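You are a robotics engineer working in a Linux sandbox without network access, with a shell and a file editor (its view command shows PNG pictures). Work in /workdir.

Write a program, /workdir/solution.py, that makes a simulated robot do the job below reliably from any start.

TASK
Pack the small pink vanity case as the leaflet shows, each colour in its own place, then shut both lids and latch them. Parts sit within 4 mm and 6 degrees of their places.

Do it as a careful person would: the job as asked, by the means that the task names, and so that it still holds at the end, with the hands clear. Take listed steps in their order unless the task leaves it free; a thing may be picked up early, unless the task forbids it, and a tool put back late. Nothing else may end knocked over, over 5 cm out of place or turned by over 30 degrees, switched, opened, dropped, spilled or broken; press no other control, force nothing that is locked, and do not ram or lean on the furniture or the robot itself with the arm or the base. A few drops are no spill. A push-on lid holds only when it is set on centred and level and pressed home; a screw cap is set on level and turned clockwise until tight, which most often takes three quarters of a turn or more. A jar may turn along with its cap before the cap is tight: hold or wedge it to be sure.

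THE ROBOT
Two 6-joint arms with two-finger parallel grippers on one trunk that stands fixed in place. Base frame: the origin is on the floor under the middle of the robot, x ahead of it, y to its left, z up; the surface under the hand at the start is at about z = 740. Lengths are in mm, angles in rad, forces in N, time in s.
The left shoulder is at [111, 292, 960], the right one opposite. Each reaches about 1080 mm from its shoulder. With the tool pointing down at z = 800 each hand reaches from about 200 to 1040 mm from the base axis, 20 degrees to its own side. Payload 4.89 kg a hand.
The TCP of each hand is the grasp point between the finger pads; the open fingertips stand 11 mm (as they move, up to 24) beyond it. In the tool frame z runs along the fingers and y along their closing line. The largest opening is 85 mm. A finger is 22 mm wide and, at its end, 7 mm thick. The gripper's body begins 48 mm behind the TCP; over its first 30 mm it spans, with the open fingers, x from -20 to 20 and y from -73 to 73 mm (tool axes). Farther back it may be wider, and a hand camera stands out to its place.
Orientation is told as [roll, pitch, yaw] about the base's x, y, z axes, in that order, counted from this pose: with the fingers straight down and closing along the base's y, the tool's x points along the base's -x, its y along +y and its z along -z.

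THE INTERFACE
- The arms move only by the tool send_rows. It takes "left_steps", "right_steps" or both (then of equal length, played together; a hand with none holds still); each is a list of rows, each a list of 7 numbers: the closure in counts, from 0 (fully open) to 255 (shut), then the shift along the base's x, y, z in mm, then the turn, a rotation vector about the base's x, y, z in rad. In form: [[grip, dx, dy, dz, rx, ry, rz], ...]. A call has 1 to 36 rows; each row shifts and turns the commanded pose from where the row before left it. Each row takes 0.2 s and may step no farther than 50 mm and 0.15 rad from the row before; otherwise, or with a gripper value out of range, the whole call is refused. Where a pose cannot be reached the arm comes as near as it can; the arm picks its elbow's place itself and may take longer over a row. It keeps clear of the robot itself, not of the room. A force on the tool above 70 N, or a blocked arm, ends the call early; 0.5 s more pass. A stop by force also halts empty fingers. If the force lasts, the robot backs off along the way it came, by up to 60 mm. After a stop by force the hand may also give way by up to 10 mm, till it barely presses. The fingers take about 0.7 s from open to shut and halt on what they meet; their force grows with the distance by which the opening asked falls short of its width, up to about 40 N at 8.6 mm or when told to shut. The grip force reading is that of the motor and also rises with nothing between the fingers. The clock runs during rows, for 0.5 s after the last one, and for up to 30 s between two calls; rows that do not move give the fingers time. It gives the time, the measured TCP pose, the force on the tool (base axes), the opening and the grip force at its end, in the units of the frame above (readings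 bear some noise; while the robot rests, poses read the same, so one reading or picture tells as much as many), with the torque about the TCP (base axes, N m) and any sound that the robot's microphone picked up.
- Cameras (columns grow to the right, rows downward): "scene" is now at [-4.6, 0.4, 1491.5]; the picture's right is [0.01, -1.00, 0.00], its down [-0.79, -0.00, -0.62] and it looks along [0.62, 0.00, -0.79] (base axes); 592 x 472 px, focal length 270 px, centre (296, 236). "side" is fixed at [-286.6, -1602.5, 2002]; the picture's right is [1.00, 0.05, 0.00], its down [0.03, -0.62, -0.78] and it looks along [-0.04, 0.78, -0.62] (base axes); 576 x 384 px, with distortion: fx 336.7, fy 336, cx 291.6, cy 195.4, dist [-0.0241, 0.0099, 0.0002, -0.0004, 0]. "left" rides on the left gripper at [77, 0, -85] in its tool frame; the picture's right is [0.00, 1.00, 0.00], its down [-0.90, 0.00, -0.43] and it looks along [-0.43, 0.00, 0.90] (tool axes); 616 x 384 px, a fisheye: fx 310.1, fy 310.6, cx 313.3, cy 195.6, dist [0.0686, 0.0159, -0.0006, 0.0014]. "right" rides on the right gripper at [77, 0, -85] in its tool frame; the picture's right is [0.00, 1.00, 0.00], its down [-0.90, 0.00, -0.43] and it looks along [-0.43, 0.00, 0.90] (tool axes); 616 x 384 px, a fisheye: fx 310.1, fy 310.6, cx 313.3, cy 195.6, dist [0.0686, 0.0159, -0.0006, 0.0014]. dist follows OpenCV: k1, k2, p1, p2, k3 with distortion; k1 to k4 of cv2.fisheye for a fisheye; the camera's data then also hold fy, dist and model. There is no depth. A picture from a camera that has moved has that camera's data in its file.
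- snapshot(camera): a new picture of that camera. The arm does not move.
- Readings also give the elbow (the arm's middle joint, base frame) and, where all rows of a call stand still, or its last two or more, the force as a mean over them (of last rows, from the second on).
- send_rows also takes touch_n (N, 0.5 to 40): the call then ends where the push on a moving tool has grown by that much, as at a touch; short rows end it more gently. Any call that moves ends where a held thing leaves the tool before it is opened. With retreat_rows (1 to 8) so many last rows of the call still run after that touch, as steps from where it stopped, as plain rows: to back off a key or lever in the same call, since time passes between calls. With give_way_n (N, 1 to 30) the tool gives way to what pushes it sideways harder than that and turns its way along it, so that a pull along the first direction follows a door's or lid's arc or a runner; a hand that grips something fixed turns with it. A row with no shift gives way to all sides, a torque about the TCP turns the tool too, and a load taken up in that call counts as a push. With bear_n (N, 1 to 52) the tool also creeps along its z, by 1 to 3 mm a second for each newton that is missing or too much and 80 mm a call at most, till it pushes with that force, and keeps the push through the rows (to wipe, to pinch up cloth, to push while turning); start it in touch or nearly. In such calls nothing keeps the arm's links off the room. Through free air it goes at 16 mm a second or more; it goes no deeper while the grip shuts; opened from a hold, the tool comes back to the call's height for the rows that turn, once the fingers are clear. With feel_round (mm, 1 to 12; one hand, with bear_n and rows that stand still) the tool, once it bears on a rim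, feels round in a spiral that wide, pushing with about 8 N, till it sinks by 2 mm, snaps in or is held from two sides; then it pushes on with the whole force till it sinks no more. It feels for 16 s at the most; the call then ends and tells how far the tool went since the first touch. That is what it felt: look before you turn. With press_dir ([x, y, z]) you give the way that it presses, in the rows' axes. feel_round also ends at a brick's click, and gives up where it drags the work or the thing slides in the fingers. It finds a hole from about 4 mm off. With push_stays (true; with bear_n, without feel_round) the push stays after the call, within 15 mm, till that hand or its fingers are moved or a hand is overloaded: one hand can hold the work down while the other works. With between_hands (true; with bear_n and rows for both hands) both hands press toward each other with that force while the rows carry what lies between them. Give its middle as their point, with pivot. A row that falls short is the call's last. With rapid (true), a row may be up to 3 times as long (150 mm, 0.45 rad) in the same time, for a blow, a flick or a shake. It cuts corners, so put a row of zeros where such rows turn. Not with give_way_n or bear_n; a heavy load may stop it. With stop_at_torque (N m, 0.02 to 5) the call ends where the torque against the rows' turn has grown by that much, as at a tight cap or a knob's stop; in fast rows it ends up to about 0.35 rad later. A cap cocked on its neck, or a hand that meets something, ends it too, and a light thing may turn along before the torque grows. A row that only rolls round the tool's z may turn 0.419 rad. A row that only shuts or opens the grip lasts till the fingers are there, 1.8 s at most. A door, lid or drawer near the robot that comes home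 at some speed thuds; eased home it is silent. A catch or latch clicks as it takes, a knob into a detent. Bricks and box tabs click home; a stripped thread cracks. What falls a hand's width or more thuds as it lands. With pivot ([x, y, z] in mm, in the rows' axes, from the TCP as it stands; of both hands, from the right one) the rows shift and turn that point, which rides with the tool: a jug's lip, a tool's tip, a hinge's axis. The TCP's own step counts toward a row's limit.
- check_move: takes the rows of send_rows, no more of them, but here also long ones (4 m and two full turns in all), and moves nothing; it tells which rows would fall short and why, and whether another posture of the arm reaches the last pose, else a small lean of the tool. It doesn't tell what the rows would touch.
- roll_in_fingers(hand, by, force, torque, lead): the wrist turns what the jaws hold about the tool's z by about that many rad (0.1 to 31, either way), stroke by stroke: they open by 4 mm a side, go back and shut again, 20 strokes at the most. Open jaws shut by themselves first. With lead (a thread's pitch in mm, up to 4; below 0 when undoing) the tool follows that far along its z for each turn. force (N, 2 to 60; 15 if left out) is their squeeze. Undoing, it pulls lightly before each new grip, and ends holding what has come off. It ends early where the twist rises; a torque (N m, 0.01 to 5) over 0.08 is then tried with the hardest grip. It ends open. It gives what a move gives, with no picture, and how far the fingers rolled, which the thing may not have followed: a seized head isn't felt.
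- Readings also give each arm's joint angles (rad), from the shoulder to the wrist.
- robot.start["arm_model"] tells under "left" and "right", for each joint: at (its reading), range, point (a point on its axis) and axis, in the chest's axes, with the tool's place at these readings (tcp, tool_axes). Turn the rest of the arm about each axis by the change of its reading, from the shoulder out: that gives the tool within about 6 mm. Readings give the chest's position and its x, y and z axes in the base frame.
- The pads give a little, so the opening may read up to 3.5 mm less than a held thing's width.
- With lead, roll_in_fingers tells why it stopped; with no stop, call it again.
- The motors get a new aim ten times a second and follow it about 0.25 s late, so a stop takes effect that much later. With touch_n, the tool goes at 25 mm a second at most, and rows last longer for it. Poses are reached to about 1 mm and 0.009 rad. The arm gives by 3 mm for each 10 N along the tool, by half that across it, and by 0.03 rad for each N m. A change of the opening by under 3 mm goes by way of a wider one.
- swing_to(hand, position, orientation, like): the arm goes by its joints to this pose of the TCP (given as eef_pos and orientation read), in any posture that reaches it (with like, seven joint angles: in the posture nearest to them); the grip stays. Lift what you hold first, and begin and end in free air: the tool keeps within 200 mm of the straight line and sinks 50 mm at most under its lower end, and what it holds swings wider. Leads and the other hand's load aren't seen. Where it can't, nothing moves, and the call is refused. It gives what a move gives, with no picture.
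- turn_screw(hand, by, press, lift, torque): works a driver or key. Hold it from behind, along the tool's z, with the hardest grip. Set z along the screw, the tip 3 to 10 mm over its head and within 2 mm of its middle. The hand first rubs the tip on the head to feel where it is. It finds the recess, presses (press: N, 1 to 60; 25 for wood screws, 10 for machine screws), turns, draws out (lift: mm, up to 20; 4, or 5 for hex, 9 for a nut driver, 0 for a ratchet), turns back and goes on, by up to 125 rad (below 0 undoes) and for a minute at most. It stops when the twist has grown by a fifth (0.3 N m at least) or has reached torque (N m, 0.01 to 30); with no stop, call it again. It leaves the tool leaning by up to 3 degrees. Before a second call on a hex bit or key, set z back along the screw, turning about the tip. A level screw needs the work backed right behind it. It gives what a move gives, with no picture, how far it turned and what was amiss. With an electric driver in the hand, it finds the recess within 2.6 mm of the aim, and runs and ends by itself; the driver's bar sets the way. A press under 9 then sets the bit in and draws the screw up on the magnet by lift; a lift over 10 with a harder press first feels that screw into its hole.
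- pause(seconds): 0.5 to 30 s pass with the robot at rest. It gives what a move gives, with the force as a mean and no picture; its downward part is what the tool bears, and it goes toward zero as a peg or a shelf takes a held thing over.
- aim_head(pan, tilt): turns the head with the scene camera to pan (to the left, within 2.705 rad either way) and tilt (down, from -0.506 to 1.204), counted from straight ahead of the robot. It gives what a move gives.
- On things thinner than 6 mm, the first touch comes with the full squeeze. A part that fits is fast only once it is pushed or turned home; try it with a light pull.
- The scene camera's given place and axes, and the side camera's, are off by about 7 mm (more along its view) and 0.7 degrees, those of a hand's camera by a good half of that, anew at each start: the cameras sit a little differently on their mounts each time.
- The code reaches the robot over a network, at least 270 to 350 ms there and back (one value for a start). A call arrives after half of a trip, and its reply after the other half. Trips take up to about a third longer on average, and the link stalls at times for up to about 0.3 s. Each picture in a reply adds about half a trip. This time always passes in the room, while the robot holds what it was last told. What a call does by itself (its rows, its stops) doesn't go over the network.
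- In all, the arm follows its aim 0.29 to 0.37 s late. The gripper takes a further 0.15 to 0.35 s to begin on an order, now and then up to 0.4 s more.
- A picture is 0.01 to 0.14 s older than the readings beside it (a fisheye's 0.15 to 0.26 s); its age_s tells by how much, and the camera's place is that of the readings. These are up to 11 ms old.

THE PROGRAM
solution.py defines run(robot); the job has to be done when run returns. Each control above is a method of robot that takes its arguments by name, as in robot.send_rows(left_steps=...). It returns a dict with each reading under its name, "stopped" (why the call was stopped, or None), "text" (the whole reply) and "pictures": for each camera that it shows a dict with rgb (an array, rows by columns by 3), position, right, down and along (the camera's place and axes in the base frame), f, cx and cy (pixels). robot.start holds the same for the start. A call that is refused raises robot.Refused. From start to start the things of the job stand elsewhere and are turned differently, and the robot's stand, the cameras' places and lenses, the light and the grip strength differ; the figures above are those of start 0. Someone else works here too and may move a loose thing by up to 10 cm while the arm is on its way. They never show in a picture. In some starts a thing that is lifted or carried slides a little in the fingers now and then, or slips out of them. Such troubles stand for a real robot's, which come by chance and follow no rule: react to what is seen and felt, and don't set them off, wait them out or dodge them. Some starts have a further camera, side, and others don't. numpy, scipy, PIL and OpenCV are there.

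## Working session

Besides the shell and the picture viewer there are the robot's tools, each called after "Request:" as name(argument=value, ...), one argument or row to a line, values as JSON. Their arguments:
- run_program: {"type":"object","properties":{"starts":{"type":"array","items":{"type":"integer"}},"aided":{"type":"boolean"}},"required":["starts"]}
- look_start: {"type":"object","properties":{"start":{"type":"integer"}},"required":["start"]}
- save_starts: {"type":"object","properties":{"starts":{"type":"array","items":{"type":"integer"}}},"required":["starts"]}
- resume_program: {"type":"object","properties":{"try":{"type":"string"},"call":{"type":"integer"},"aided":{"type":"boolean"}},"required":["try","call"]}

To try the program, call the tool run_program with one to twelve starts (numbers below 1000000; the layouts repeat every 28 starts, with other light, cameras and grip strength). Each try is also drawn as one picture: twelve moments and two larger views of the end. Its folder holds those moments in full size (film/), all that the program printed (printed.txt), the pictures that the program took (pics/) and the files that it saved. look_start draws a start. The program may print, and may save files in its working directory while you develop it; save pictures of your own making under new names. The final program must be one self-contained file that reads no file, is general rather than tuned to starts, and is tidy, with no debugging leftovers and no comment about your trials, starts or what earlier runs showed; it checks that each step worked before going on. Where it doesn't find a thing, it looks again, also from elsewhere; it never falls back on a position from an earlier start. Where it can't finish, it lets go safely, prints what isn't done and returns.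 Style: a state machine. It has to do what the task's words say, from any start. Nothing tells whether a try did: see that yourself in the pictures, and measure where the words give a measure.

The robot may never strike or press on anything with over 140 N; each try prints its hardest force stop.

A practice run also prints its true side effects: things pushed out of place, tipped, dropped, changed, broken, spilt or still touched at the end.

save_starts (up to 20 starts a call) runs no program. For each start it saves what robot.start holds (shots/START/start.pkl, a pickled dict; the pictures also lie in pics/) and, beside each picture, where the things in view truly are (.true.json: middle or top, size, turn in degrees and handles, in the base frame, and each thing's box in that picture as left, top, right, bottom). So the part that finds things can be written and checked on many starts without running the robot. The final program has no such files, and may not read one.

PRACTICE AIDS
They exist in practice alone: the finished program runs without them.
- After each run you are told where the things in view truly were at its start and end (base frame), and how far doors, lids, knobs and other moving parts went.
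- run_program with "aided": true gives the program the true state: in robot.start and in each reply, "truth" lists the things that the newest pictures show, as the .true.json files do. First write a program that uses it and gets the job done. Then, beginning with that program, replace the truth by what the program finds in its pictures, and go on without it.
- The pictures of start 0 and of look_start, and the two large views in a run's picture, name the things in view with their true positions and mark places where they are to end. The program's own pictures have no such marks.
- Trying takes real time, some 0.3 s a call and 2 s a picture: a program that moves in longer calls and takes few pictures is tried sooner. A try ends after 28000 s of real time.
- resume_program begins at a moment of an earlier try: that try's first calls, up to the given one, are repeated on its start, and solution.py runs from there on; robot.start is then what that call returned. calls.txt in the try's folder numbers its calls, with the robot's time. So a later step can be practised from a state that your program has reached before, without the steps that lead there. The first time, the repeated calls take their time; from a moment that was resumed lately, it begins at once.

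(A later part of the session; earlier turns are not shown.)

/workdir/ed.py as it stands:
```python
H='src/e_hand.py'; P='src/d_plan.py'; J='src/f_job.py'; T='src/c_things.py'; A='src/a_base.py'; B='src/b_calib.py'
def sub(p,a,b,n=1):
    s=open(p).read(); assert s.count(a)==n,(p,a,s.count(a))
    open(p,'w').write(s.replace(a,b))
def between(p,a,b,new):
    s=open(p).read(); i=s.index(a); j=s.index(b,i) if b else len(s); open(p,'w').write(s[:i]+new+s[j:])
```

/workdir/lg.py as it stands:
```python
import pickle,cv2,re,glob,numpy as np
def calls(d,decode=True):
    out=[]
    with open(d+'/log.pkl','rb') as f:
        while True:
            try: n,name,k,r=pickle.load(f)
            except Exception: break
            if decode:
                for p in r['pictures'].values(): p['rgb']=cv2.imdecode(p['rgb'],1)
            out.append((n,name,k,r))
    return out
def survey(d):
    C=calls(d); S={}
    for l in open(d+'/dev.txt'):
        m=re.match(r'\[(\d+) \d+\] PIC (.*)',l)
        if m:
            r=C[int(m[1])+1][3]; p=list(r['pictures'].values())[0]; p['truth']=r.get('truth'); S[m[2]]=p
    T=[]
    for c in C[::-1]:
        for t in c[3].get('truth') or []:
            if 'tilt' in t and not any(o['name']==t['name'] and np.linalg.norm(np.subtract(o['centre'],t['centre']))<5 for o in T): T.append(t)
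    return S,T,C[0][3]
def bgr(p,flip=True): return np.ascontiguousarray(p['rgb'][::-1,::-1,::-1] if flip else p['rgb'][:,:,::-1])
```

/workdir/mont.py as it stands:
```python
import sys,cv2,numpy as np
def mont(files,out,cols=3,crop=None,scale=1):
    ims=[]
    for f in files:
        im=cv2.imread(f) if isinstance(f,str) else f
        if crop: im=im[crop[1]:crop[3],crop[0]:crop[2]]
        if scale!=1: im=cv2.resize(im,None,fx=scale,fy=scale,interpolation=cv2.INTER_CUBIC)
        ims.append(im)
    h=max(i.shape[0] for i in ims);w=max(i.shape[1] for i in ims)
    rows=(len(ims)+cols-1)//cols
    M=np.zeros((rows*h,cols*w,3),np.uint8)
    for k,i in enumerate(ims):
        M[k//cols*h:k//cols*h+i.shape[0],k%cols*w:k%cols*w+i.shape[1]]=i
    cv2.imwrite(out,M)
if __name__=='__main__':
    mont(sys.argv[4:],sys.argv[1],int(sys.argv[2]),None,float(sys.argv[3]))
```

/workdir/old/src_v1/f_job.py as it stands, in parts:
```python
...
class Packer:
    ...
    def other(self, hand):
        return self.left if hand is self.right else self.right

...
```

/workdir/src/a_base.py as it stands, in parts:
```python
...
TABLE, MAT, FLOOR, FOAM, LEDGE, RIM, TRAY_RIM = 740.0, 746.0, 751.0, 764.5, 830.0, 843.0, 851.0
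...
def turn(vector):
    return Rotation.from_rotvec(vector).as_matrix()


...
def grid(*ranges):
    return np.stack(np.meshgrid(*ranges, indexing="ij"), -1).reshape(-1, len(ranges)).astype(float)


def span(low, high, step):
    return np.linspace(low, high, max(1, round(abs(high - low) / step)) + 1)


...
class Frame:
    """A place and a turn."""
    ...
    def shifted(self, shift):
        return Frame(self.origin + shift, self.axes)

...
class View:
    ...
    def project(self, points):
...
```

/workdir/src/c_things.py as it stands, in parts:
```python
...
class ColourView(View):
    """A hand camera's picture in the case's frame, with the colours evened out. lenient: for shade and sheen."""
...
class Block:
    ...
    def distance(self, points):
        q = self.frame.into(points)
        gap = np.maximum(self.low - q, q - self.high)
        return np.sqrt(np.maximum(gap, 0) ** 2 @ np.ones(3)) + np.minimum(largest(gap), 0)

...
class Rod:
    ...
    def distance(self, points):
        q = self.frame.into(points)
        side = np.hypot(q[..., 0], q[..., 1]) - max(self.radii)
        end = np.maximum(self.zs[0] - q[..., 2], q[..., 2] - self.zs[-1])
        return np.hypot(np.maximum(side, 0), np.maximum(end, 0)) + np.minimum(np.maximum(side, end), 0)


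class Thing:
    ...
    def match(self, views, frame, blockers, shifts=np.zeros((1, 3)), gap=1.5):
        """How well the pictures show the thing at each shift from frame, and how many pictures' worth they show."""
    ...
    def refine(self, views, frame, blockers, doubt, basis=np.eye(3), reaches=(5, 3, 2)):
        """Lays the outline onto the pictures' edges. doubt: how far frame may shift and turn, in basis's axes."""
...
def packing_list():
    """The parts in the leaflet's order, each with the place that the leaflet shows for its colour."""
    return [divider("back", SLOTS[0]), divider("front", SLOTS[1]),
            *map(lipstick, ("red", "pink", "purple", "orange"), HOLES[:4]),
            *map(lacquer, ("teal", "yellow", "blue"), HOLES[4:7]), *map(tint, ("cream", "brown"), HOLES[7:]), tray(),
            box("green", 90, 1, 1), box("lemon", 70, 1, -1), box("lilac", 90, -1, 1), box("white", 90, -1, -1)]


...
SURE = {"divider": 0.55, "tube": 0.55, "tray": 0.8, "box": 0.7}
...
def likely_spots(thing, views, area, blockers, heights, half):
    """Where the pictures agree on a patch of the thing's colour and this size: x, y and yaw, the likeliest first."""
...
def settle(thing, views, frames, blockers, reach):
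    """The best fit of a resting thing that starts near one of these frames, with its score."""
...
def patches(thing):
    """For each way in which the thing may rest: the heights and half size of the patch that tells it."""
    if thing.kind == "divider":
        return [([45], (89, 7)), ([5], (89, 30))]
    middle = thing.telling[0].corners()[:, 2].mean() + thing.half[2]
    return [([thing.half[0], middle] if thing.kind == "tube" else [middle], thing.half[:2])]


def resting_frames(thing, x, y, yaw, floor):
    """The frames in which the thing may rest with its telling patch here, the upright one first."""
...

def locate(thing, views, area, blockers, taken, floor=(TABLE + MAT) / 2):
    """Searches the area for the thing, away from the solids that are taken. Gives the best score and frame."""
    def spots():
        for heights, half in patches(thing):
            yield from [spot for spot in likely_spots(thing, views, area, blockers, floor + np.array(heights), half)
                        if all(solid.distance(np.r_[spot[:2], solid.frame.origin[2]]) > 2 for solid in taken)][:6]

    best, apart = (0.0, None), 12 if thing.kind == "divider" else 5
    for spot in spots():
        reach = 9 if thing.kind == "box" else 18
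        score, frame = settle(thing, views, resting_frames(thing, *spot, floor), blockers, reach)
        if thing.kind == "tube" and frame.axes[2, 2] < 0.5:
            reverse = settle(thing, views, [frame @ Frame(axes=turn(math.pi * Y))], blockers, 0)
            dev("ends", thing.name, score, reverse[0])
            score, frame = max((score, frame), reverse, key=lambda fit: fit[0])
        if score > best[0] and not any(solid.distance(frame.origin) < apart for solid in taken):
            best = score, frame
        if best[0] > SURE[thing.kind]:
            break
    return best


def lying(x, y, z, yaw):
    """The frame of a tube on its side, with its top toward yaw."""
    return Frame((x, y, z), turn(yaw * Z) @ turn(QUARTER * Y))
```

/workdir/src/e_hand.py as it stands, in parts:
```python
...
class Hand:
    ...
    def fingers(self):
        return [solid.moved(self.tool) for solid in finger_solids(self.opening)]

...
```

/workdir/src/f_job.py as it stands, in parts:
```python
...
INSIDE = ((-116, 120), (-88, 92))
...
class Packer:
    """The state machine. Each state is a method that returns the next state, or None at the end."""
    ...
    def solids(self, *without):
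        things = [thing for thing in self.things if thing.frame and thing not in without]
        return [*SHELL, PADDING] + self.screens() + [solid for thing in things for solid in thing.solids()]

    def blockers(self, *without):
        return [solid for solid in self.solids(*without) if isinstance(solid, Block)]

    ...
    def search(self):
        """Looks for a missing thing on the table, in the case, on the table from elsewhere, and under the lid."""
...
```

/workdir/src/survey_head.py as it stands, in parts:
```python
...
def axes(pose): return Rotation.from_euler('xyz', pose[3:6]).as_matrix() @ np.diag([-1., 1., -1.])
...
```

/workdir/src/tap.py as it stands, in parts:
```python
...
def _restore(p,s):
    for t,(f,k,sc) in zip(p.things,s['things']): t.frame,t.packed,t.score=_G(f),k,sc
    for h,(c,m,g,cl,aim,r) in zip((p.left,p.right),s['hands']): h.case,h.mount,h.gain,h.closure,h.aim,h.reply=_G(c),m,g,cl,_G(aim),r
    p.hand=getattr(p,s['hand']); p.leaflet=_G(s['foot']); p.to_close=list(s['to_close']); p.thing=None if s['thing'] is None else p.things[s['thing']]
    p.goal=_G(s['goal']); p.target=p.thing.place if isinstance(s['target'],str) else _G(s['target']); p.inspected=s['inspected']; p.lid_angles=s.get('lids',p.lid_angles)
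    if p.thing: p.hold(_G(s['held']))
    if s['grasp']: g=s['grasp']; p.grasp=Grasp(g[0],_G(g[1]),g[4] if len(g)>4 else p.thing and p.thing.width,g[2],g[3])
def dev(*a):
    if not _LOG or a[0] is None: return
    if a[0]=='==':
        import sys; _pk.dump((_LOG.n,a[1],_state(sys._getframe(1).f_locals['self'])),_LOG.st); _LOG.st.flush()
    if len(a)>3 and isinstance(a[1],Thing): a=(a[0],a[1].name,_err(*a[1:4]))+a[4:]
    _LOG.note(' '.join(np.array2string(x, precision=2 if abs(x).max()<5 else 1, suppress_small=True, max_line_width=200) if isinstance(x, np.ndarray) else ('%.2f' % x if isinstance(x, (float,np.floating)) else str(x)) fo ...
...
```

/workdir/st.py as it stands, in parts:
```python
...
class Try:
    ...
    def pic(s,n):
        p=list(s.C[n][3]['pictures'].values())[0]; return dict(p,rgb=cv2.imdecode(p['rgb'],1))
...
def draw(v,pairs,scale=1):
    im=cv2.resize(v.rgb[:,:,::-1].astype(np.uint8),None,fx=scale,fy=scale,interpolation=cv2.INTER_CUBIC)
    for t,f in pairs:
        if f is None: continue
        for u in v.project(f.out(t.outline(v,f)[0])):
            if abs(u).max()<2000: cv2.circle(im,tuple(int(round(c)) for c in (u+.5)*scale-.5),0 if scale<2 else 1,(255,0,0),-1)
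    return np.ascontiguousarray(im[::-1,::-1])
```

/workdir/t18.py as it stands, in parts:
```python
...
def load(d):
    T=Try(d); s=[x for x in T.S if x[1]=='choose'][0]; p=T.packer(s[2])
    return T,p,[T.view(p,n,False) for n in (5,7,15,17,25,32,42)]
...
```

```bash
cd /workdir; export OMP_NUM_THREADS=1 OPENBLAS_NUM_THREADS=1; cp -r src old/src_v6; cat > /tmp/e.py <<'E'
from ed import *
between(T,"def locate(","def lying(",'''def tumble(thing, views, frame, blockers):
    """The best fit, starting from frame, of a thing that may lie any way on whatever is under it. With its score."""
    ways = grid((0, -1, 1), (0, -1, 1), [0] if thing.kind == "tube" else (0, -1, 1)) * 16 / max(thing.half)
    for reach in (1, 1, 0.7, 0.5, 0.35, 0.25):
        shifts = reach * grid(*[span(-14, 14, 7)] * 3)
        frames = [frame @ Frame(axes=turn(reach * way)) for way in ways]
        scores = np.array([thing.match(views, frame, blockers, shifts, 1.5 + 2 * reach)[0] for frame in frames])
        best_frame, best_shift = np.unravel_index(scores.argmax(), scores.shape)
        frame = frames[best_frame].shifted(shifts[best_shift])
    frame = thing.refine(views, frame, blockers, (6, 6, 6, 0.2, 0.2, 0.2))
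    return thing.match(views, frame, blockers)[0][0], frame


def locate(thing, views, area, blockers, taken, floor=(TABLE + MAT) / 2):
    """Searches the area for the thing, away from the solids that are taken. Gives the best score and frame."""
    def spots():
        for heights, half in patches(thing):
            yield from [spot for spot in likely_spots(thing, views, area, blockers, floor + np.array(heights), half)
                        if all(solid.distance(np.r_[spot[:2], solid.frame.origin[2]]) > 2 for solid in taken)][:most]

    on_table, best = floor < MAT, (0.0, None)
    most, apart = 6 if on_table else 2, 12 if thing.kind == "divider" else 5
    for spot in spots():
        reach = 9 if thing.kind == "box" else 18
        score, frame = settle(thing, views, resting_frames(thing, *spot, floor), blockers, reach)
        starts = [frame, frame @ Frame(axes=turn(math.pi * Y))][:1 + (thing.kind == "tube" and frame.axes[2, 2] < 0.5)]
        fits = [(score, frame)] + [settle(thing, views, [start], blockers, 0) for start in starts[1:]]
        dev("ends" if len(fits) > 1 else None, thing.name, score, fits[-1][0])
        if not on_table:
            tumbled = (tumble(thing, views, start, blockers) for start in starts)
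            fits += [(0.9 * score, frame) for score, frame in tumbled]
        for score, frame in fits:
            if score > best[0] and not any(solid.distance(frame.origin) < apart for solid in taken):
                best = score, frame
        if best[0] > SURE[thing.kind]:
            break
    return best


''')
E
PYTHONPATH=. python /tmp/e.py; cat > t24.py <<'E'
import re
from st import *
cases=[('1',231),('2',499),('2',786),('2',1085),('2',1108),('3',152),('3',420),('3',2263),('4',136),('4',520),('4',800),('2',132)]
out=[]
for st,n in cases:
    d='runs/034_start'+st
    if not out or out[-1][0]!=d: T=Try(d)
    s=[x for x in T.S if x[1]=='search' and x[0]<n][-1]
    names=[t.name for t in packing_list()]
    gone=[re.search('GAVEUP (.*)',l)[1] for l in open(d+'/dev.txt') if 'GAVEUP' in l and int(l[1:].split()[0])<=s[0]]
    class R:
        class Refused(Exception): pass
        start=T.C[0][3]
    p=Packer(R()); p.things=[t for t in p.things if t.name not in gone]; _restore(p,s[2]); p.thing.frame=None
    ns=[c[0] for c in T.C[:n+1] if c[1]=='snapshot'][-3:]
    if n==1108: continue
    pics=[(T.pic(k),next(c[3] for c in T.C[k::-1] if 'left_opening' in c[3])) for k in ns]
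    truth=sum((T.C[k][3].get('truth') or [] for k in ns),[])
    out.append((d,n,s[2],gone,pics,truth,T.C[0][3]))
pickle.dump(out,open('strays.pkl','wb'))
E
timeout 550 python t24.py; ls -la strays.pkl
```

```text
Traceback (most recent call last):
  File "/workdir/t24.py", line 14, in <module>
    p=Packer(R()); p.things=[t for t in p.things if t.name not in gone]; _restore(p,s[2]); p.thing.frame=None
                                                                         ^^^^^^^^
NameError: name '_restore' is not defined
ls: cannot access 'strays.pkl': No such file or directory
```

```bash
cd /workdir; export OMP_NUM_THREADS=1 OPENBLAS_NUM_THREADS=1; cat > t25.py <<'E'
from st import *
ims=[]; res=[]
for d,n,s,gone,pics,truth,start in pickle.load(open('strays.pkl','rb')):
    class R:
        class Refused(Exception): pass
    R.start=start
    p=Packer(R()); p.things=[t for t in p.things if t.name not in gone]; _restore(p,s); t=p.thing; t.frame=None; h=p.left
    views=[]
    for pic,rep in pics:
        h.reply=rep; views.append(ColourView(pic,h.mount,h.case,h.gain,h.fingers(),True))
    NOTE.truth=truth; t0=time.time()
    taken=[solid for other in p.things if other.packed and other.kind!='tray' for solid in other.solids()]
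    fits=[locate(t,views,INSIDE,p.blockers(t),taken,fl) for fl in ((LEDGE+2,LEDGE+25) if t.kind=='box' else (FOAM,FOAM+25))]
    sc,f=max(fits,key=lambda x:x[0]); t.frame=f
    print(d[-6:],n,t.name,np.array([x[0] for x in fits]),ERR(t,h,f),'%.0fs'%(time.time()-t0),flush=True)
    res.append(None if f is None else (f.origin,f.axes))
    im=draw(views[2],[(t,f)],2); u=views[2].project(f.origin if f else np.array([0,0,800.]))*2; u=np.array([1232,768])-u
    x0,y0=int(np.clip(u[0]-150,0,932)),int(np.clip(u[1]-150,0,468)); ims.append(im[y0:y0+300,x0:x0+300])
pickle.dump(res,open('strayfits.pkl','wb'))
ims+=[ims[0]*0]*(-len(ims)%4)
cv2.imwrite('v/a.png',np.vstack([np.hstack(ims[i:i+4]) for i in range(0,len(ims),4)]))
E
timeout 570 python t25.py | sed 's/  */ /g'
```

```text
Traceback (most recent call last):
  File "/workdir/t25.py", line 3, in <module>
    for d,n,s,gone,pics,truth,start in pickle.load(open('strays.pkl','rb')):
                                                   ~~~~^^^^^^^^^^^^^^^^^^^
FileNotFoundError: [Errno 2] No such file or directory: 'strays.pkl'
```

View /workdir/v/a.png

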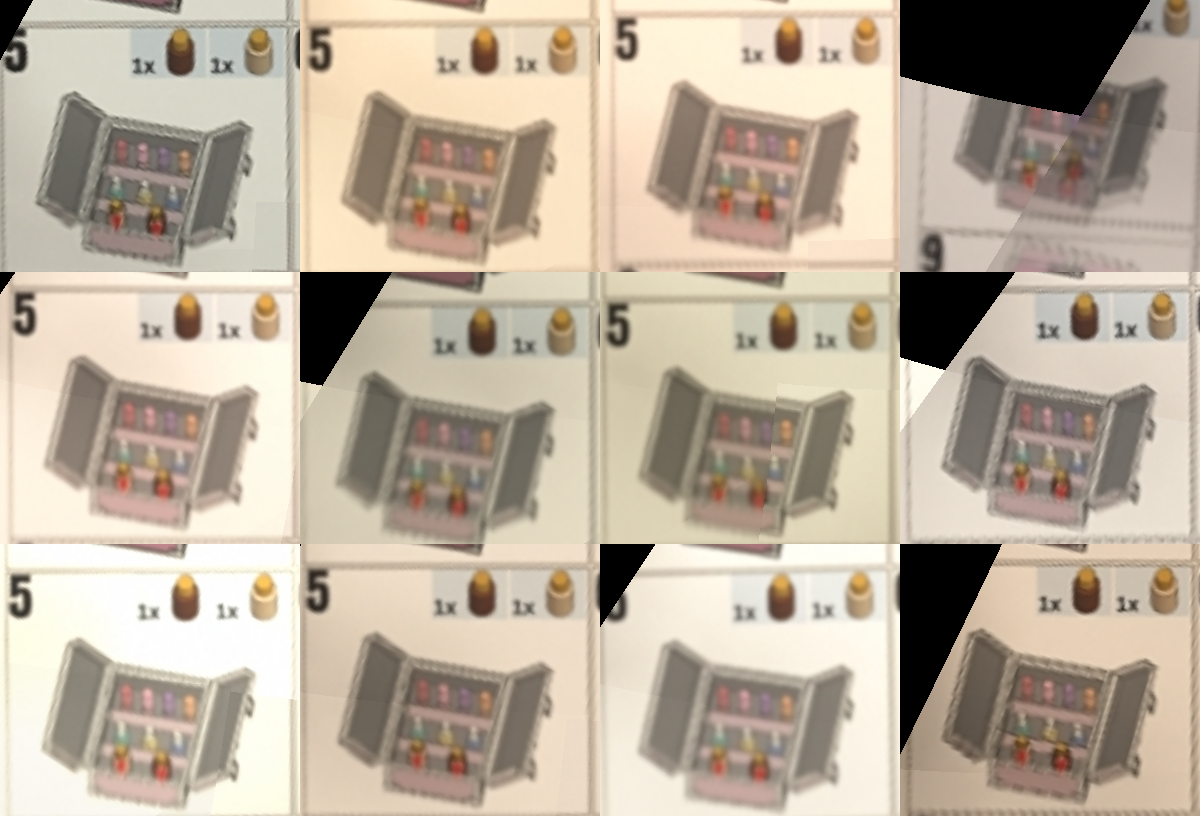

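```bash
cd /workdir && ls && wc -l src/*.py && cat src/a_base.py
```

```text
__pycache__
bx.py
bx2.py
bx3.py
cal.pkl
cal0.pkl
cal3.pkl
cam.py
drop1.py
drop2.py
drop3.py
drop_tail.py
ds.sh
dv.py
ed.py
fit1.py
ft.py
hsv.pkl
lay.py
ld.py
lg.py
lib1.py
m006.pkl
mk.sh
mont.py
ms.py
ms2.py
o1.txt
o2.txt
old
oor.py
perch_tail.py
pics
probe_tail.py
pv.py
rd.py
replay.py
rs.py
runs
scenes.pkl
shots
sm.py
solution.py
src
st.py
start0
summ.py
sv.py
t1.py
t10.py
t11.py
t12.py
t13.py
t14.py
t15.py
t16.py
t17.py
t18.py
t19.py
t2.py
t20.py
t21.py
t22.py
t23.py
t24.py
t25.py
t2b.py
t3.py
t4.py
t5.py
t6.py
t7.py
t8.py
t9.py
tc.py
tc2.py
tc3.py
tc4.py
th.py
tk.py
tl.py
tl1.py
tmp.py
tv.py
v
  148 src/a_base.py
  118 src/b_calib.py
  415 src/c_things.py
  282 src/d_plan.py
  170 src/e_hand.py
  573 src/f_job.py
   62 src/survey_head.py
   66 src/tap.py
 1834 total
import collections
import functools
import math

import cv2
import numpy as np
from scipy.spatial.transform import Rotation

X, Y, Z = np.eye(3)
QUARTER = math.pi / 2

TABLE, MAT, FLOOR, FOAM, LEDGE, RIM, TRAY_RIM = 740.0, 746.0, 751.0, 764.5, 830.0, 843.0, 851.0
LEAFLET_LEAN = math.radians(30)
SLOTS = (40.0, -40.0)
HOLES = ([(81.0, y, 12.0) for y in (63, 21, -21, -63)] + [(0.0, y, 15.5) for y in (56, 0, -56)]
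         + [(-81.0, y, 19.0) for y in (40, -40)])


def turn(vector):
    return Rotation.from_rotvec(vector).as_matrix()


def unit(v):
    return v / (np.linalg.norm(v, axis=-1, keepdims=True) + 1e-12)


def wrap(angle, period=2 * math.pi):
    return (angle + period / 2) % period - period / 2


def grid(*ranges):
    return np.stack(np.meshgrid(*ranges, indexing="ij"), -1).reshape(-1, len(ranges)).astype(float)


def span(low, high, step):
    return np.linspace(low, high, max(1, round(abs(high - low) / step)) + 1)


def circle(count):
    angles = np.arange(count) * 2 * math.pi / count
    return np.c_[np.cos(angles), np.sin(angles), np.zeros(count)]


def spread(points, spots):
    """The points, turned and shifted to each row (x, y, yaw) of spots."""
    c, s = np.cos(spots[:, 2:]), np.sin(spots[:, 2:])
    x, y, z = np.asarray(points, float).T
    return np.stack([spots[:, :1] + c * x - s * y, spots[:, 1:2] + s * x + c * y, z + 0 * c], -1)


def solve(misses, x, expected, doubt, noise, rounds=4):
    """Robust least squares: small misses(x), with x near what is expected. Also gives x's uncertainty."""
    x = np.array(x, float)
    for _ in range(rounds):
        r = misses(x)
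        slope = np.stack([(misses(x + step) - r) / 1e-4 for step in 1e-4 * np.eye(len(x))], 1)
        change = np.zeros(len(x))
        for _ in range(6):
            weighted = slope.T / (noise ** 2 + (r + slope @ change) ** 2 / 4)
            normal = weighted @ slope + np.diag(1 / doubt ** 2)
            change = -np.linalg.solve(normal, weighted @ r + (x - expected) / doubt ** 2)
        x += change
    return x, np.sqrt(np.diag(np.linalg.inv(normal)))


class Frame:
    """A place and a turn."""

    def __init__(self, origin=(0, 0, 0), axes=np.eye(3)):
        self.origin, self.axes = np.array(origin, float), np.array(axes, float)

    @staticmethod
    def level(x, y, z=0.0, yaw=0.0):
        return Frame((x, y, z), turn(yaw * Z))

    @property
    def yaw(self):
        return math.atan2(self.axes[1, 0], self.axes[0, 0])

    def out(self, points):
        return np.asarray(points, float) @ self.axes.T + self.origin

    def into(self, points):
        return (np.asarray(points, float) - self.origin) @ self.axes

    def inverse(self):
        return Frame(-self.origin @ self.axes, self.axes.T)

    def shifted(self, shift):
        return Frame(self.origin + shift, self.axes)

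    def spun(self, point, angle):
        """Turned about the upright line through that point."""
        return Frame(point, turn(angle * Z)) @ self.shifted(-point)

    def nudged(self, change):
        return Frame(self.origin + change[:3], turn(change[3:]) @ self.axes)

    def is_near(self, other, distance, angle):
        return (np.linalg.norm(self.origin - other.origin) < distance
                and np.trace(self.axes.T @ other.axes) > 1 + 2 * math.cos(angle))

    def __matmul__(self, other):
        return Frame(self.out(other.origin), self.axes @ other.axes)


def rotation_between(a, b):
    return Rotation.from_matrix(b.axes @ a.axes.T).as_rotvec()


def pixels(image, uv):
    """The image's values at uv, NaN outside it."""
    count = uv.size // 2
    padded = np.zeros((count // 64 + 1, 64, 2), np.float32)
    padded.reshape(-1, 2)[:count] = uv.reshape(-1, 2)
    values = cv2.remap(image, padded, None, cv2.INTER_LINEAR, borderValue=(math.nan,) * 4)
    return values.reshape(-1, *image.shape[2:])[:count].reshape(uv.shape[:-1] + image.shape[2:])


class View:
    """A picture with its camera."""

    def __init__(self, picture):
        u, _, vt = np.linalg.svd(np.array([picture["right"], picture["down"], picture["along"]], float).T)
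        self.given = self.camera = Frame(picture["position"], u @ vt)
        self.focal = np.array([picture["f"], picture.get("fy", picture["f"])])
        self.centre = np.array([picture["cx"], picture["cy"]])
        self.fisheye = picture["dist"] if picture.get("model") == "fisheye" else None
        self.rgb = np.asarray(picture["rgb"], np.float32)
        self.grey = self.rgb.mean(2)

    def correct(self, mount, world=Frame()):
        self.camera = world.inverse() @ self.given @ Frame().nudged(mount)
        return self

    def project(self, points):
        q = self.camera.into(points)
        if self.fisheye is None:
            return q[..., :2] / q[..., 2:] * self.focal + self.centre
        r = np.hypot(q[..., 0], q[..., 1]) + 1e-9
        t = np.arctan2(r, q[..., 2])
        t2, k = t * t, self.fisheye
        bent = t * (1 + t2 * (k[0] + t2 * (k[1] + t2 * (k[2] + t2 * k[3]))))
        return q[..., :2] * (bent / r)[..., None] * self.focal + self.centre

    def sample(self, image, points):
        return pixels(image, self.project(points))
```

```bash
cd /workdir && cat src/c_things.py
```

```text
# hue and its half width in degrees, then the ranges of saturation and of brightness (the table's is 1)
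COLOURS = {
    "red": (-2, 9, 0.48, 1.0, 0.35, 2.0), "pink": (-21, 17, 0.22, 0.52, 0.5, 2.0),
    "purple": (-76, 24, 0.2, 1.0, 0.2, 2.0), "orange": (22, 8, 0.52, 1.0, 0.58, 2.0),
    "teal": (170, 17, 0.2, 1.0, 0.28, 2.0), "yellow": (47, 9, 0.38, 1.0, 0.45, 2.0),
    "blue": (227, 16, 0.18, 1.0, 0.28, 2.0), "cream": (35, 12, 0.13, 0.43, 0.58, 2.0),
    "brown": (21, 13, 0.3, 1.0, 0.22, 0.75), "gold": (39, 6, 0.52, 1.0, 0.35, 2.0),
    "lemon": (49, 12, 0.33, 1.0, 0.42, 2.0), "green": (143, 12, 0.24, 1.0, 0.22, 2.0),
    "lilac": (-84, 16, 0.14, 0.58, 0.38, 2.0), "rose": (-16, 20, 0.08, 0.5, 0.42, 2.0),
    "white": (0, 360, -1.0, 0.2, 0.7, 3.0), "grey": (0, 360, -1.0, 0.23, 0.42, 3.0),
    "dark": (0, 360, -1.0, 0.3, -1.0, 0.66),
}


def ramp(value, middle, width):
    return np.clip(0.5 + (value - middle) / width, 0, 1)


def largest(v):
    return np.maximum(np.maximum(v[..., 0], v[..., 1]), v[..., 2])


def foam_gain(views, case):
    """The gain for each colour that makes the foam grey and the table about 1."""
    spots = case.out(grid((-55, -25, 25, 55), span(-50, 50, 5), [FOAM]))
    foam = np.nanmedian(np.concatenate([view.sample(view.rgb, spots) for view in views]), 0)
    return np.array([0.415, 0.402, 0.42]) / foam


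class ColourView(View):
    """A hand camera's picture in the case's frame, with the colours evened out. lenient: for shade and sheen."""

    def __init__(self, picture, mount, case, gain, fingers, lenient):
        super().__init__(picture)
        self.lenient = lenient
        self.correct(mount, case)
        self.even = cv2.GaussianBlur((self.rgb * gain).astype(np.float32), (0, 0), 0.6)
        self.hsv = cv2.cvtColor(np.minimum(self.even, float(252 * gain.min())), cv2.COLOR_RGB2HSV)
        self.open = np.ones_like(self.grey)
        for solid in fingers:
            cv2.fillConvexPoly(self.open, cv2.convexHull(self.project(solid.surface(12)).round().astype(np.int32)), 0)
        self.open = cv2.erode(self.open, np.ones((5, 5)))
        self.glare = ramp(np.sort(self.rgb, 2), 243, 20) @ np.float32([0, 2, 1])
        self.maps = {}

    def like(self, colour):
        """How much each pixel looks like that colour."""
        if colour not in self.maps:
            hue, width, s0, s1, v0, v1 = COLOURS[colour]
            if self.lenient:
                width, s0, s1, v0, v1 = width + 3, 0.6 * s0, s1 + 0.1, 0.45 * v0, 1.7 * v1
            h, s, v = cv2.split(self.hsv)
            self.maps[colour] = (ramp(-abs(wrap(h - hue, 360)), -width - 6 * self.glare, 8)
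                                 * ramp(s, s0 * 0.64 ** self.glare, 0.1) * ramp(-s, -s1, 0.1)
                                 * ramp(v, v0, 0.14) * ramp(-v, -v1, 0.14))
        return self.maps[colour]

    def standing_out(self, colour):
        """Where that colour shows. White, like the table's own, shows only as the bright side of an edge."""
        if colour != "white":
            return self.like(colour)
        grey = self.even.mean(2)
        return ramp(grey / (cv2.GaussianBlur(grey, (0, 0), 4) + 0.01), 1, 0.04) * self.like("grey")

    def sees(self, points, blockers):
        """Which points are in the picture, and hidden neither by the fingers nor by these solids."""
        seen = self.sample(self.open, points) > 0.5
        for solid in blockers:
            seen &= ~solid.hides(points, self.camera.origin)
        return seen


class Block:
    """A box-shaped solid."""

    def __init__(self, xs, ys, zs, frame=Frame()):
        self.low, self.high = np.sort([xs, ys, zs], axis=1).T.astype(float)
        self.frame = frame

    def moved(self, frame):
        return Block(*zip(self.low, self.high), frame @ self.frame)

    def corners(self):
        return self.frame.out(grid(*zip(self.low, self.high)))

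    def surface(self, step):
        points = grid(*(span(low, high, step) for low, high in zip(self.low, self.high)))
        return self.frame.out(points[((points == self.low) | (points == self.high)).any(1)])

    def distance(self, points):
        q = self.frame.into(points)
        gap = np.maximum(self.low - q, q - self.high)
        return np.sqrt(np.maximum(gap, 0) ** 2 @ np.ones(3)) + np.minimum(largest(gap), 0)

    def hides(self, points, eye):
        q = self.frame.into(points)
        way = self.frame.into(eye) - q + 1e-9
        a, b = (self.low - q) / way, (self.high - q) / way
        return np.maximum(largest(np.minimum(a, b)), 0.01) < np.minimum(-largest(-np.maximum(a, b)), 1)


class Rod:
    """A round solid along its frame's z."""

    def __init__(self, zs, radii, frame=Frame()):
        self.zs, self.radii, self.frame = zs, radii, frame

    def moved(self, frame):
        return Rod(self.zs, self.radii, frame @ self.frame)

    def corners(self):
        return self.frame.out(np.concatenate([circle(24) * r + z * Z for z, r in zip(self.zs, self.radii)]))

    def surface(self, step):
        ring = circle(round(2 * math.pi * max(self.radii) / step)) * max(self.radii)
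        return self.frame.out(np.concatenate([ring + z * Z for z in span(self.zs[0], self.zs[-1], step)]))

    def distance(self, points):
        q = self.frame.into(points)
        side = np.hypot(q[..., 0], q[..., 1]) - max(self.radii)
        end = np.maximum(self.zs[0] - q[..., 2], q[..., 2] - self.zs[-1])
        return np.hypot(np.maximum(side, 0), np.maximum(end, 0)) + np.minimum(np.maximum(side, end), 0)


class Thing:
    """A part to pack. pieces: what pictures show of it, with the colours. The fingers close along its y."""

    def __init__(self, name, kind, width, place, pieces, telling=0, body=None):
        self.name, self.kind, self.width, self.place, self.pieces = name, kind, width, place, pieces
        self.body = body or [piece for piece, _ in pieces]
        self.hulls = [piece.corners() for piece, _ in pieces]
        self.half = np.concatenate([solid.corners() for solid in self.body]).max(0)
        self.telling, self.slack = pieces[telling], 4.5 if kind == "box" else 8
        self.step = name.split()[-1]
        self.frame, self.score, self.packed = None, 0.0, False

    def surface(self):
        return np.concatenate([solid.surface(max(self.half) / 6) for solid in self.body])

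    def solids(self, frame=None):
        return [solid.moved(frame or self.frame) for solid in self.body]

    def width_in(self, held):
        """How thick the thing is where the pads meet it. held: its frame in the tool's."""
        if abs(held.axes[1, 2]) > 0.7:
            return 2 * self.half[2]
        return 2 * self.half[1] if self.kind == "tube" and held.into(18 * Z)[2] < -4 else self.width

    def same_place(self, frame, other, within=6.0):
        """Whether these frames are, for this thing, much the same."""
        moved = np.concatenate(self.hulls) @ (other.axes - frame.axes).T
        turned = self.half[2] * abs(other.axes - frame.axes)[:, 2].max() if self.kind == "tube" else abs(moved).max()
        return (abs(frame.into(other.origin)) < within + 0.04 * self.half).all() and turned < 1.5 * within

    def outline(self, view, frame, spacing=3.0):
        """The pieces' visible outlines: points in the thing's frame, outward normals in the picture, pieces."""
        eye = frame.into(view.camera.origin)[2]
        found, nearer = [], []
        for i in sorted(range(len(self.hulls)), key=lambda i: abs(self.hulls[i][:, 2].mean() - eye)):
            uv = view.project(frame.out(self.hulls[i]))
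            order = cv2.convexHull(uv.astype(np.float32), returnPoints=False)[:, 0]
            order = np.r_[order, order[0]]
            sides = np.diff(uv[order], axis=0)
            lengths = np.r_[0, np.cumsum(np.linalg.norm(sides, axis=1))]
            count = int(np.clip(lengths[-1] / spacing, 4, 270 / spacing))
            along = (np.arange(count) + 0.5) * lengths[-1] / count
            points = np.stack([np.interp(along, lengths, c) for c in self.hulls[i][order].T], 1)
            normals = unit(sides[:, ::-1] * (1, -1))
            at, keep = view.project(frame.out(points)), np.ones(count, bool)
            for corners, outward in nearer:
                keep &= ((at[:, None] - corners) * outward).sum(-1).max(1) > 1
            nearer.append((uv[order[:-1]], normals))
            found.append((points[keep], normals[np.searchsorted(lengths, along) - 1][keep], np.full(keep.sum(), i)))
        return [np.concatenate(column) for column in zip(*found)]

    def evidence(self, view, uv, normals, pieces, gap):
        """How much the picture shows an edge at uv, with the piece's colour inside it."""
        normals = normals.reshape(len(uv), *[1] * (uv.ndim - 2), 2)
        inside, outside = (pixels(view.even, uv + side * gap * normals) for side in (-1, 1))
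        contrast = np.sqrt((inside - outside) ** 2 @ np.ones(3)) / ((inside + outside) @ np.ones(3) / 3 + 0.4)
        likeness = np.zeros(contrast.shape)
        for i in set(pieces):
            likeness[pieces == i] = pixels(view.like(self.pieces[i][1]), (uv - max(gap, 2) * normals)[pieces == i])
        return np.nan_to_num(contrast), np.nan_to_num(likeness)

    def match(self, views, frame, blockers, shifts=np.zeros((1, 3)), gap=1.5):
        """How well the pictures show the thing at each shift from frame, and how many pictures' worth they show."""
        total, worth = np.zeros(len(shifts)), 0.0
        for view in views:
            if not np.isfinite(view.sample(view.grey, frame.origin)):
                continue
            points, normals, pieces = self.outline(view, frame, 2 * gap)
            points = frame.out(points)
            seen = view.sees(points, blockers)
            if seen.mean() > 0.3:
                uv = view.project(points[seen, None] + shifts)
                contrast, likeness = self.evidence(view, uv, normals[seen], pieces[seen], gap)
                total += (np.clip(contrast / 0.1 - 0.15, 0, 1) * likeness).sum(0) / len(seen)
                worth += seen.mean()
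        return total / (worth + 0.25), worth

    def refine(self, views, frame, blockers, doubt, basis=np.eye(3), reaches=(5, 3, 2)):
        """Lays the outline onto the pictures' edges. doubt: how far frame may shift and turn, in basis's axes."""
        def placed(x):
            return frame.nudged(np.r_[basis @ x[:3], basis @ x[3:]])

        def misses(x):
            now = placed(x)
            return np.concatenate([((view.project(now.out(points)) - uv) * normals).sum(1)
                                   for view, points, uv, normals in edges])

        x = np.zeros(6)
        for reach in reaches:
            edges, now, offsets = [], placed(x), span(-reach, reach, 0.5)
            for view in views:
                points, normals, pieces = self.outline(view, now)
                uv = view.project(now.out(points))
                contrast, likeness = self.evidence(view, uv[:, None] + normals[:, None] * offsets[:, None],
                                                   normals, pieces, 0.8)
                rough, strength = peaks(contrast * (0.1 + likeness) * (1 - 0.4 * (offsets / reach) ** 2), offsets)
                found = peaks(np.where(abs(offsets - rough[:, None]) < 1.6, contrast, 0), offsets)[0]
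                good = (strength > 0.015) & view.sees(now.out(points), blockers)
                edges.append((view, points[good], (uv + normals * found[:, None])[good], normals[good]))
            x = solve(misses, x, np.zeros(6), np.array(doubt, float) / 3, 0.2 * reach, 1)[0]
        return placed(x)


def divider(name, slot):
    pieces = [(Block((-89, 89), (-1.5, 1.5), (-30, 30)), "rose")]
    return Thing(name + " divider", "divider", 3, Frame.level(slot, 0, FLOOR + 30, QUARTER), pieces)


def lipstick(colour, hole):
    pieces = [(Rod((-36, -11), (10.6, 10.6)), colour), (Rod((-11, -6), (10.6, 10.6)), "gold"),
              (Rod((-6, 36), (10.6, 10.6)), colour)]
    return Thing(colour + " lip colour", "tube", 21.5, Frame.level(*hole[:2], FLOOR + 36), pieces, 2)


def lacquer(colour, hole):
    pieces = [(Rod((-36, -1, 4), (14, 14, 9)), colour), (Rod((4, 36), (8.5, 7.6)), "grey")]
    return Thing(colour + " nail lacquer", "tube", 16, Frame.level(*hole[:2], FLOOR + 36), pieces)


def tint(colour, hole):
    pieces = [(Rod((-36.5, 10.5, 14.5), (17.6, 17.6, 12.5)), colour), (Rod((14.5, 36.5), (12, 12)), "gold")]
    return Thing(colour + " skin tint", "tube", 24, Frame.level(*hole[:2], FLOOR + 36.5), pieces,
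                 int(colour == "cream"))


def tray():
    xs, ys = (-87.5, 87.5), (-117, 117)
    pieces = [(Block((-84, 84), (-113.6, 113.6), (0.9, 1)), "dark"), (Block((-22, 22), (-3, 3), (19.9, 20)), "grey")]
    body = ([Block(xs, ys, (-20, -17)), Block((-22, 22), (-3, 3), (-17, 20)), Block((-1.5, 1.5), ys, (-17, -7))]
            + [Block((84.5 * s, 87.5 * s), ys, (-17, 1)) for s in (1, -1)]
            + [Block(xs, (114 * s, 117 * s), (-17, 1)) for s in (1, -1)])
    return Thing("tray", "tray", 6, Frame.level(0, 0, LEDGE + 20, QUARTER), pieces, 0, body)


def box(colour, length, back, left):
    xs = (-length / 2, length / 2)
    pieces = [(Block(xs, (-26, 26), (-10, 9.9)), "grey" if colour == "white" else colour),
              (Block(xs, (-26, 26), (9.9, 10)), colour)]
    return Thing(colour + " box", "box", 52, Frame.level(57.7 * back, 42.6 * left, LEDGE + 12.3), pieces, 1)


def packing_list():
    """The parts in the leaflet's order, each with the place that the leaflet shows for its colour."""
    return [divider("back", SLOTS[0]), divider("front", SLOTS[1]),
            *map(lipstick, ("red", "pink", "purple", "orange"), HOLES[:4]),
            *map(lacquer, ("teal", "yellow", "blue"), HOLES[4:7]), *map(tint, ("cream", "brown"), HOLES[7:]), tray(),
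            box("green", 90, 1, 1), box("lemon", 70, 1, -1), box("lilac", 90, -1, 1), box("white", 90, -1, -1)]


CELL = 4.0
SURE = {"divider": 0.55, "tube": 0.55, "tray": 0.8, "box": 0.7}
OPEN, RAISED = math.radians(135), math.radians(72)
BODY = Block((-125, 125), (-95, 95), (MAT, RIM))
SHELL = ([Block((119.5 * s, 125 * s), (-95, 95), (MAT, RIM)) for s in (1, -1)]
         + [Block((-125, 125), (89.5 * s, 95 * s), (MAT, RIM)) for s in (1, -1)]
         + [Block((111 * s, 120 * s), (-90, 90), (LEDGE - 5, LEDGE)) for s in (1, -1)])
PADDING = Block((-120, 120), (-90, 90), (MAT, FOAM))
LATCHES = {"back latch": 75, "front latch": -75}


def lid_frame(side, angle):
    """The hinge of the left (1) or right (-1) lid."""
    return Frame((0, 97 * side, RIM), turn(-side * angle * X))


def lid_solids(side, angle):
    """That lid; the right one with its open latches."""
    hinge = lid_frame(side, angle)
    latches = [Block((x - 22, x + 22), (-228, -168), (812, 872), hinge @ lid_frame(side, OPEN).inverse())
               for x in LATCHES.values() if side < 0]
    return [Block((-125, 125), (0, -97 * side), (0, 35), hinge)] + latches


def leaflet_solids(foot):
    sheet = Block((0, 6), (-215, 215), (0, 300), foot @ Frame(axes=turn(LEAFLET_LEAN * Y)))
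    return [sheet, Block((60, 200), (-215, 215), (0, 110), foot), Block((120, 200), (-215, 215), (0, 220), foot)]


def footprint(half, yaw):
    """A filter, in cells of the map, that answers to a patch with this rectangular outline."""
    cells = CELL * np.arange(-(max(half) // CELL) - 6, max(half) // CELL + 7)
    gap = Block((-half[0], half[0]), (-half[1], half[1]), (-99, 99), Frame.level(0, 0, 0, yaw)).distance(
        grid(cells, cells, [0])).reshape(len(cells), -1)
    return -gap * np.exp(-(gap / 6) ** 2)


def likely_spots(thing, views, area, blockers, heights, half):
    """Where the pictures agree on a patch of the thing's colour and this size: x, y and yaw, the likeliest first."""
    xs, ys = (np.arange(*limits, CELL) for limits in area)
    points = grid(xs, ys, heights)
    total, count = np.zeros(len(points)), np.zeros(len(points))
    for view in views:
        seen = view.sees(points, blockers)
        total += seen * np.nan_to_num(view.sample(view.standing_out(thing.telling[1]), points))
        count += seen
    agreed = ((total / (count + 0.5)) ** 2).reshape(len(xs), len(ys), -1).max(2)
    yaws = np.arange(45) * math.pi / 45
    if thing.kind == "tube":
        answers = np.array([cv2.GaussianBlur(agreed, (0, 0), 7 / CELL)])
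    else:
        answers = np.array([cv2.filter2D(agreed, -1, footprint(half, yaw)) for yaw in yaws])
    best = answers.max(0)
    tops = np.argwhere((best == cv2.dilate(best, np.ones((7, 7)))) & (best > 0.02))
    return [(xs[i], ys[j], yaws[answers[:, i, j].argmax()]) for i, j in sorted(tops, key=lambda top: -best[tuple(top)])]


def settle(thing, views, frames, blockers, reach):
    """The best fit of a resting thing that starts near one of these frames, with its score."""
    shifts = grid(span(-reach, reach, 4.5), span(-reach, reach, 4.5), [0])
    near = sorted((view for view in views if view.sees(frames[0].origin, blockers)),
                  key=lambda view: np.linalg.norm(view.camera.origin - frames[0].origin))[:3]
    starts = []
    for frame in frames:
        scores = thing.match(near, frame, blockers, shifts, 3.0)[0]
        starts.append((scores.max(), Frame(frame.origin + shifts[scores.argmax()], frame.axes)))
    fits = []
    for _, frame in starts[:1] + sorted(starts[1:], key=lambda start: -start[0])[:2]:
        standing = thing.kind == "tube" and frame.axes[2, 2] > 0.9
        doubt = (10, 10, 3) + ((0.005, 0.005, 1e-4) if standing else (0.06, 0.06, 0.3))
        frame = thing.refine(views, frame, blockers, doubt, reaches=(6, 4, 3, 2))
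        odds = 0.75 if thing.kind == "divider" and abs(frame.axes[2, 1]) > 0.08 else 1
        fits.append((odds * thing.match(views, frame, blockers)[0][0], frame))
    return max(fits, key=lambda fit: fit[0])


def patches(thing):
    """For each way in which the thing may rest: the heights and half size of the patch that tells it."""
    if thing.kind == "divider":
        return [([45], (89, 7)), ([5], (89, 30))]
    middle = thing.telling[0].corners()[:, 2].mean() + thing.half[2]
    return [([thing.half[0], middle] if thing.kind == "tube" else [middle], thing.half[:2])]


def resting_frames(thing, x, y, yaw, floor):
    """The frames in which the thing may rest with its telling patch here, the upright one first."""
    frames = [Frame.level(x, y, floor + thing.half[2], yaw)]
    if thing.kind == "tube":
        middle = Frame(-thing.telling[0].corners().mean(0))
        frames += [lying(x, y, floor + thing.half[0], way) @ middle for way in np.arange(20) * math.pi / 10]
    if thing.kind == "divider":
        frames += [Frame.level(x, y, floor + 2 + 28 * math.cos(lean), yaw) @ Frame(axes=turn(lean * X))
                   for lean in (QUARTER, *np.outer((1, -1), (0.3, 0.6, 0.9, 1.2)).flat)]
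    return frames


def tumble(thing, views, frame, blockers):
    """The best fit, starting from frame, of a thing that may lie any way on whatever is under it. With its score."""
    ways = grid((0, -1, 1), (0, -1, 1), [0] if thing.kind == "tube" else (0, -1, 1)) * 16 / max(thing.half)
    for reach in (1, 1, 0.7, 0.5, 0.35, 0.25):
        shifts = reach * grid(*[span(-14, 14, 7)] * 3)
        frames = [frame @ Frame(axes=turn(reach * way)) for way in ways]
        scores = np.array([thing.match(views, frame, blockers, shifts, 1.5 + 2 * reach)[0] for frame in frames])
        best_frame, best_shift = np.unravel_index(scores.argmax(), scores.shape)
        frame = frames[best_frame].shifted(shifts[best_shift])
    frame = thing.refine(views, frame, blockers, (6, 6, 6, 0.2, 0.2, 0.2))
    return thing.match(views, frame, blockers)[0][0], frame


def locate(thing, views, area, blockers, taken, floor=(TABLE + MAT) / 2):
    """Searches the area for the thing, away from the solids that are taken. Gives the best score and frame."""
    def spots():
        for heights, half in patches(thing):
            yield from [spot for spot in likely_spots(thing, views, area, blockers, floor + np.array(heights), half)
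                        if all(solid.distance(np.r_[spot[:2], solid.frame.origin[2]]) > 2 for solid in taken)][:most]

    on_table, best = floor < MAT, (0.0, None)
    most, apart = 6 if on_table else 2, 12 if thing.kind == "divider" else 5
    for spot in spots():
        reach = 9 if thing.kind == "box" else 18
        score, frame = settle(thing, views, resting_frames(thing, *spot, floor), blockers, reach)
        starts = [frame, frame @ Frame(axes=turn(math.pi * Y))][:1 + (thing.kind == "tube" and frame.axes[2, 2] < 0.5)]
        fits = [(score, frame)] + [settle(thing, views, [start], blockers, 0) for start in starts[1:]]
        dev("ends" if len(fits) > 1 else None, thing.name, score, fits[-1][0])
        if not on_table:
            tumbled = (tumble(thing, views, start, blockers) for start in starts)
            fits += [(0.9 * score, frame) for score, frame in tumbled]
        for score, frame in fits:
            if score > best[0] and not any(solid.distance(frame.origin) < apart for solid in taken):
                best = score, frame
        if best[0] > SURE[thing.kind]:
            break
    return best


def lying(x, y, z, yaw):
    """The frame of a tube on its side, with its top toward yaw."""
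    return Frame((x, y, z), turn(yaw * Z) @ turn(QUARTER * Y))
```

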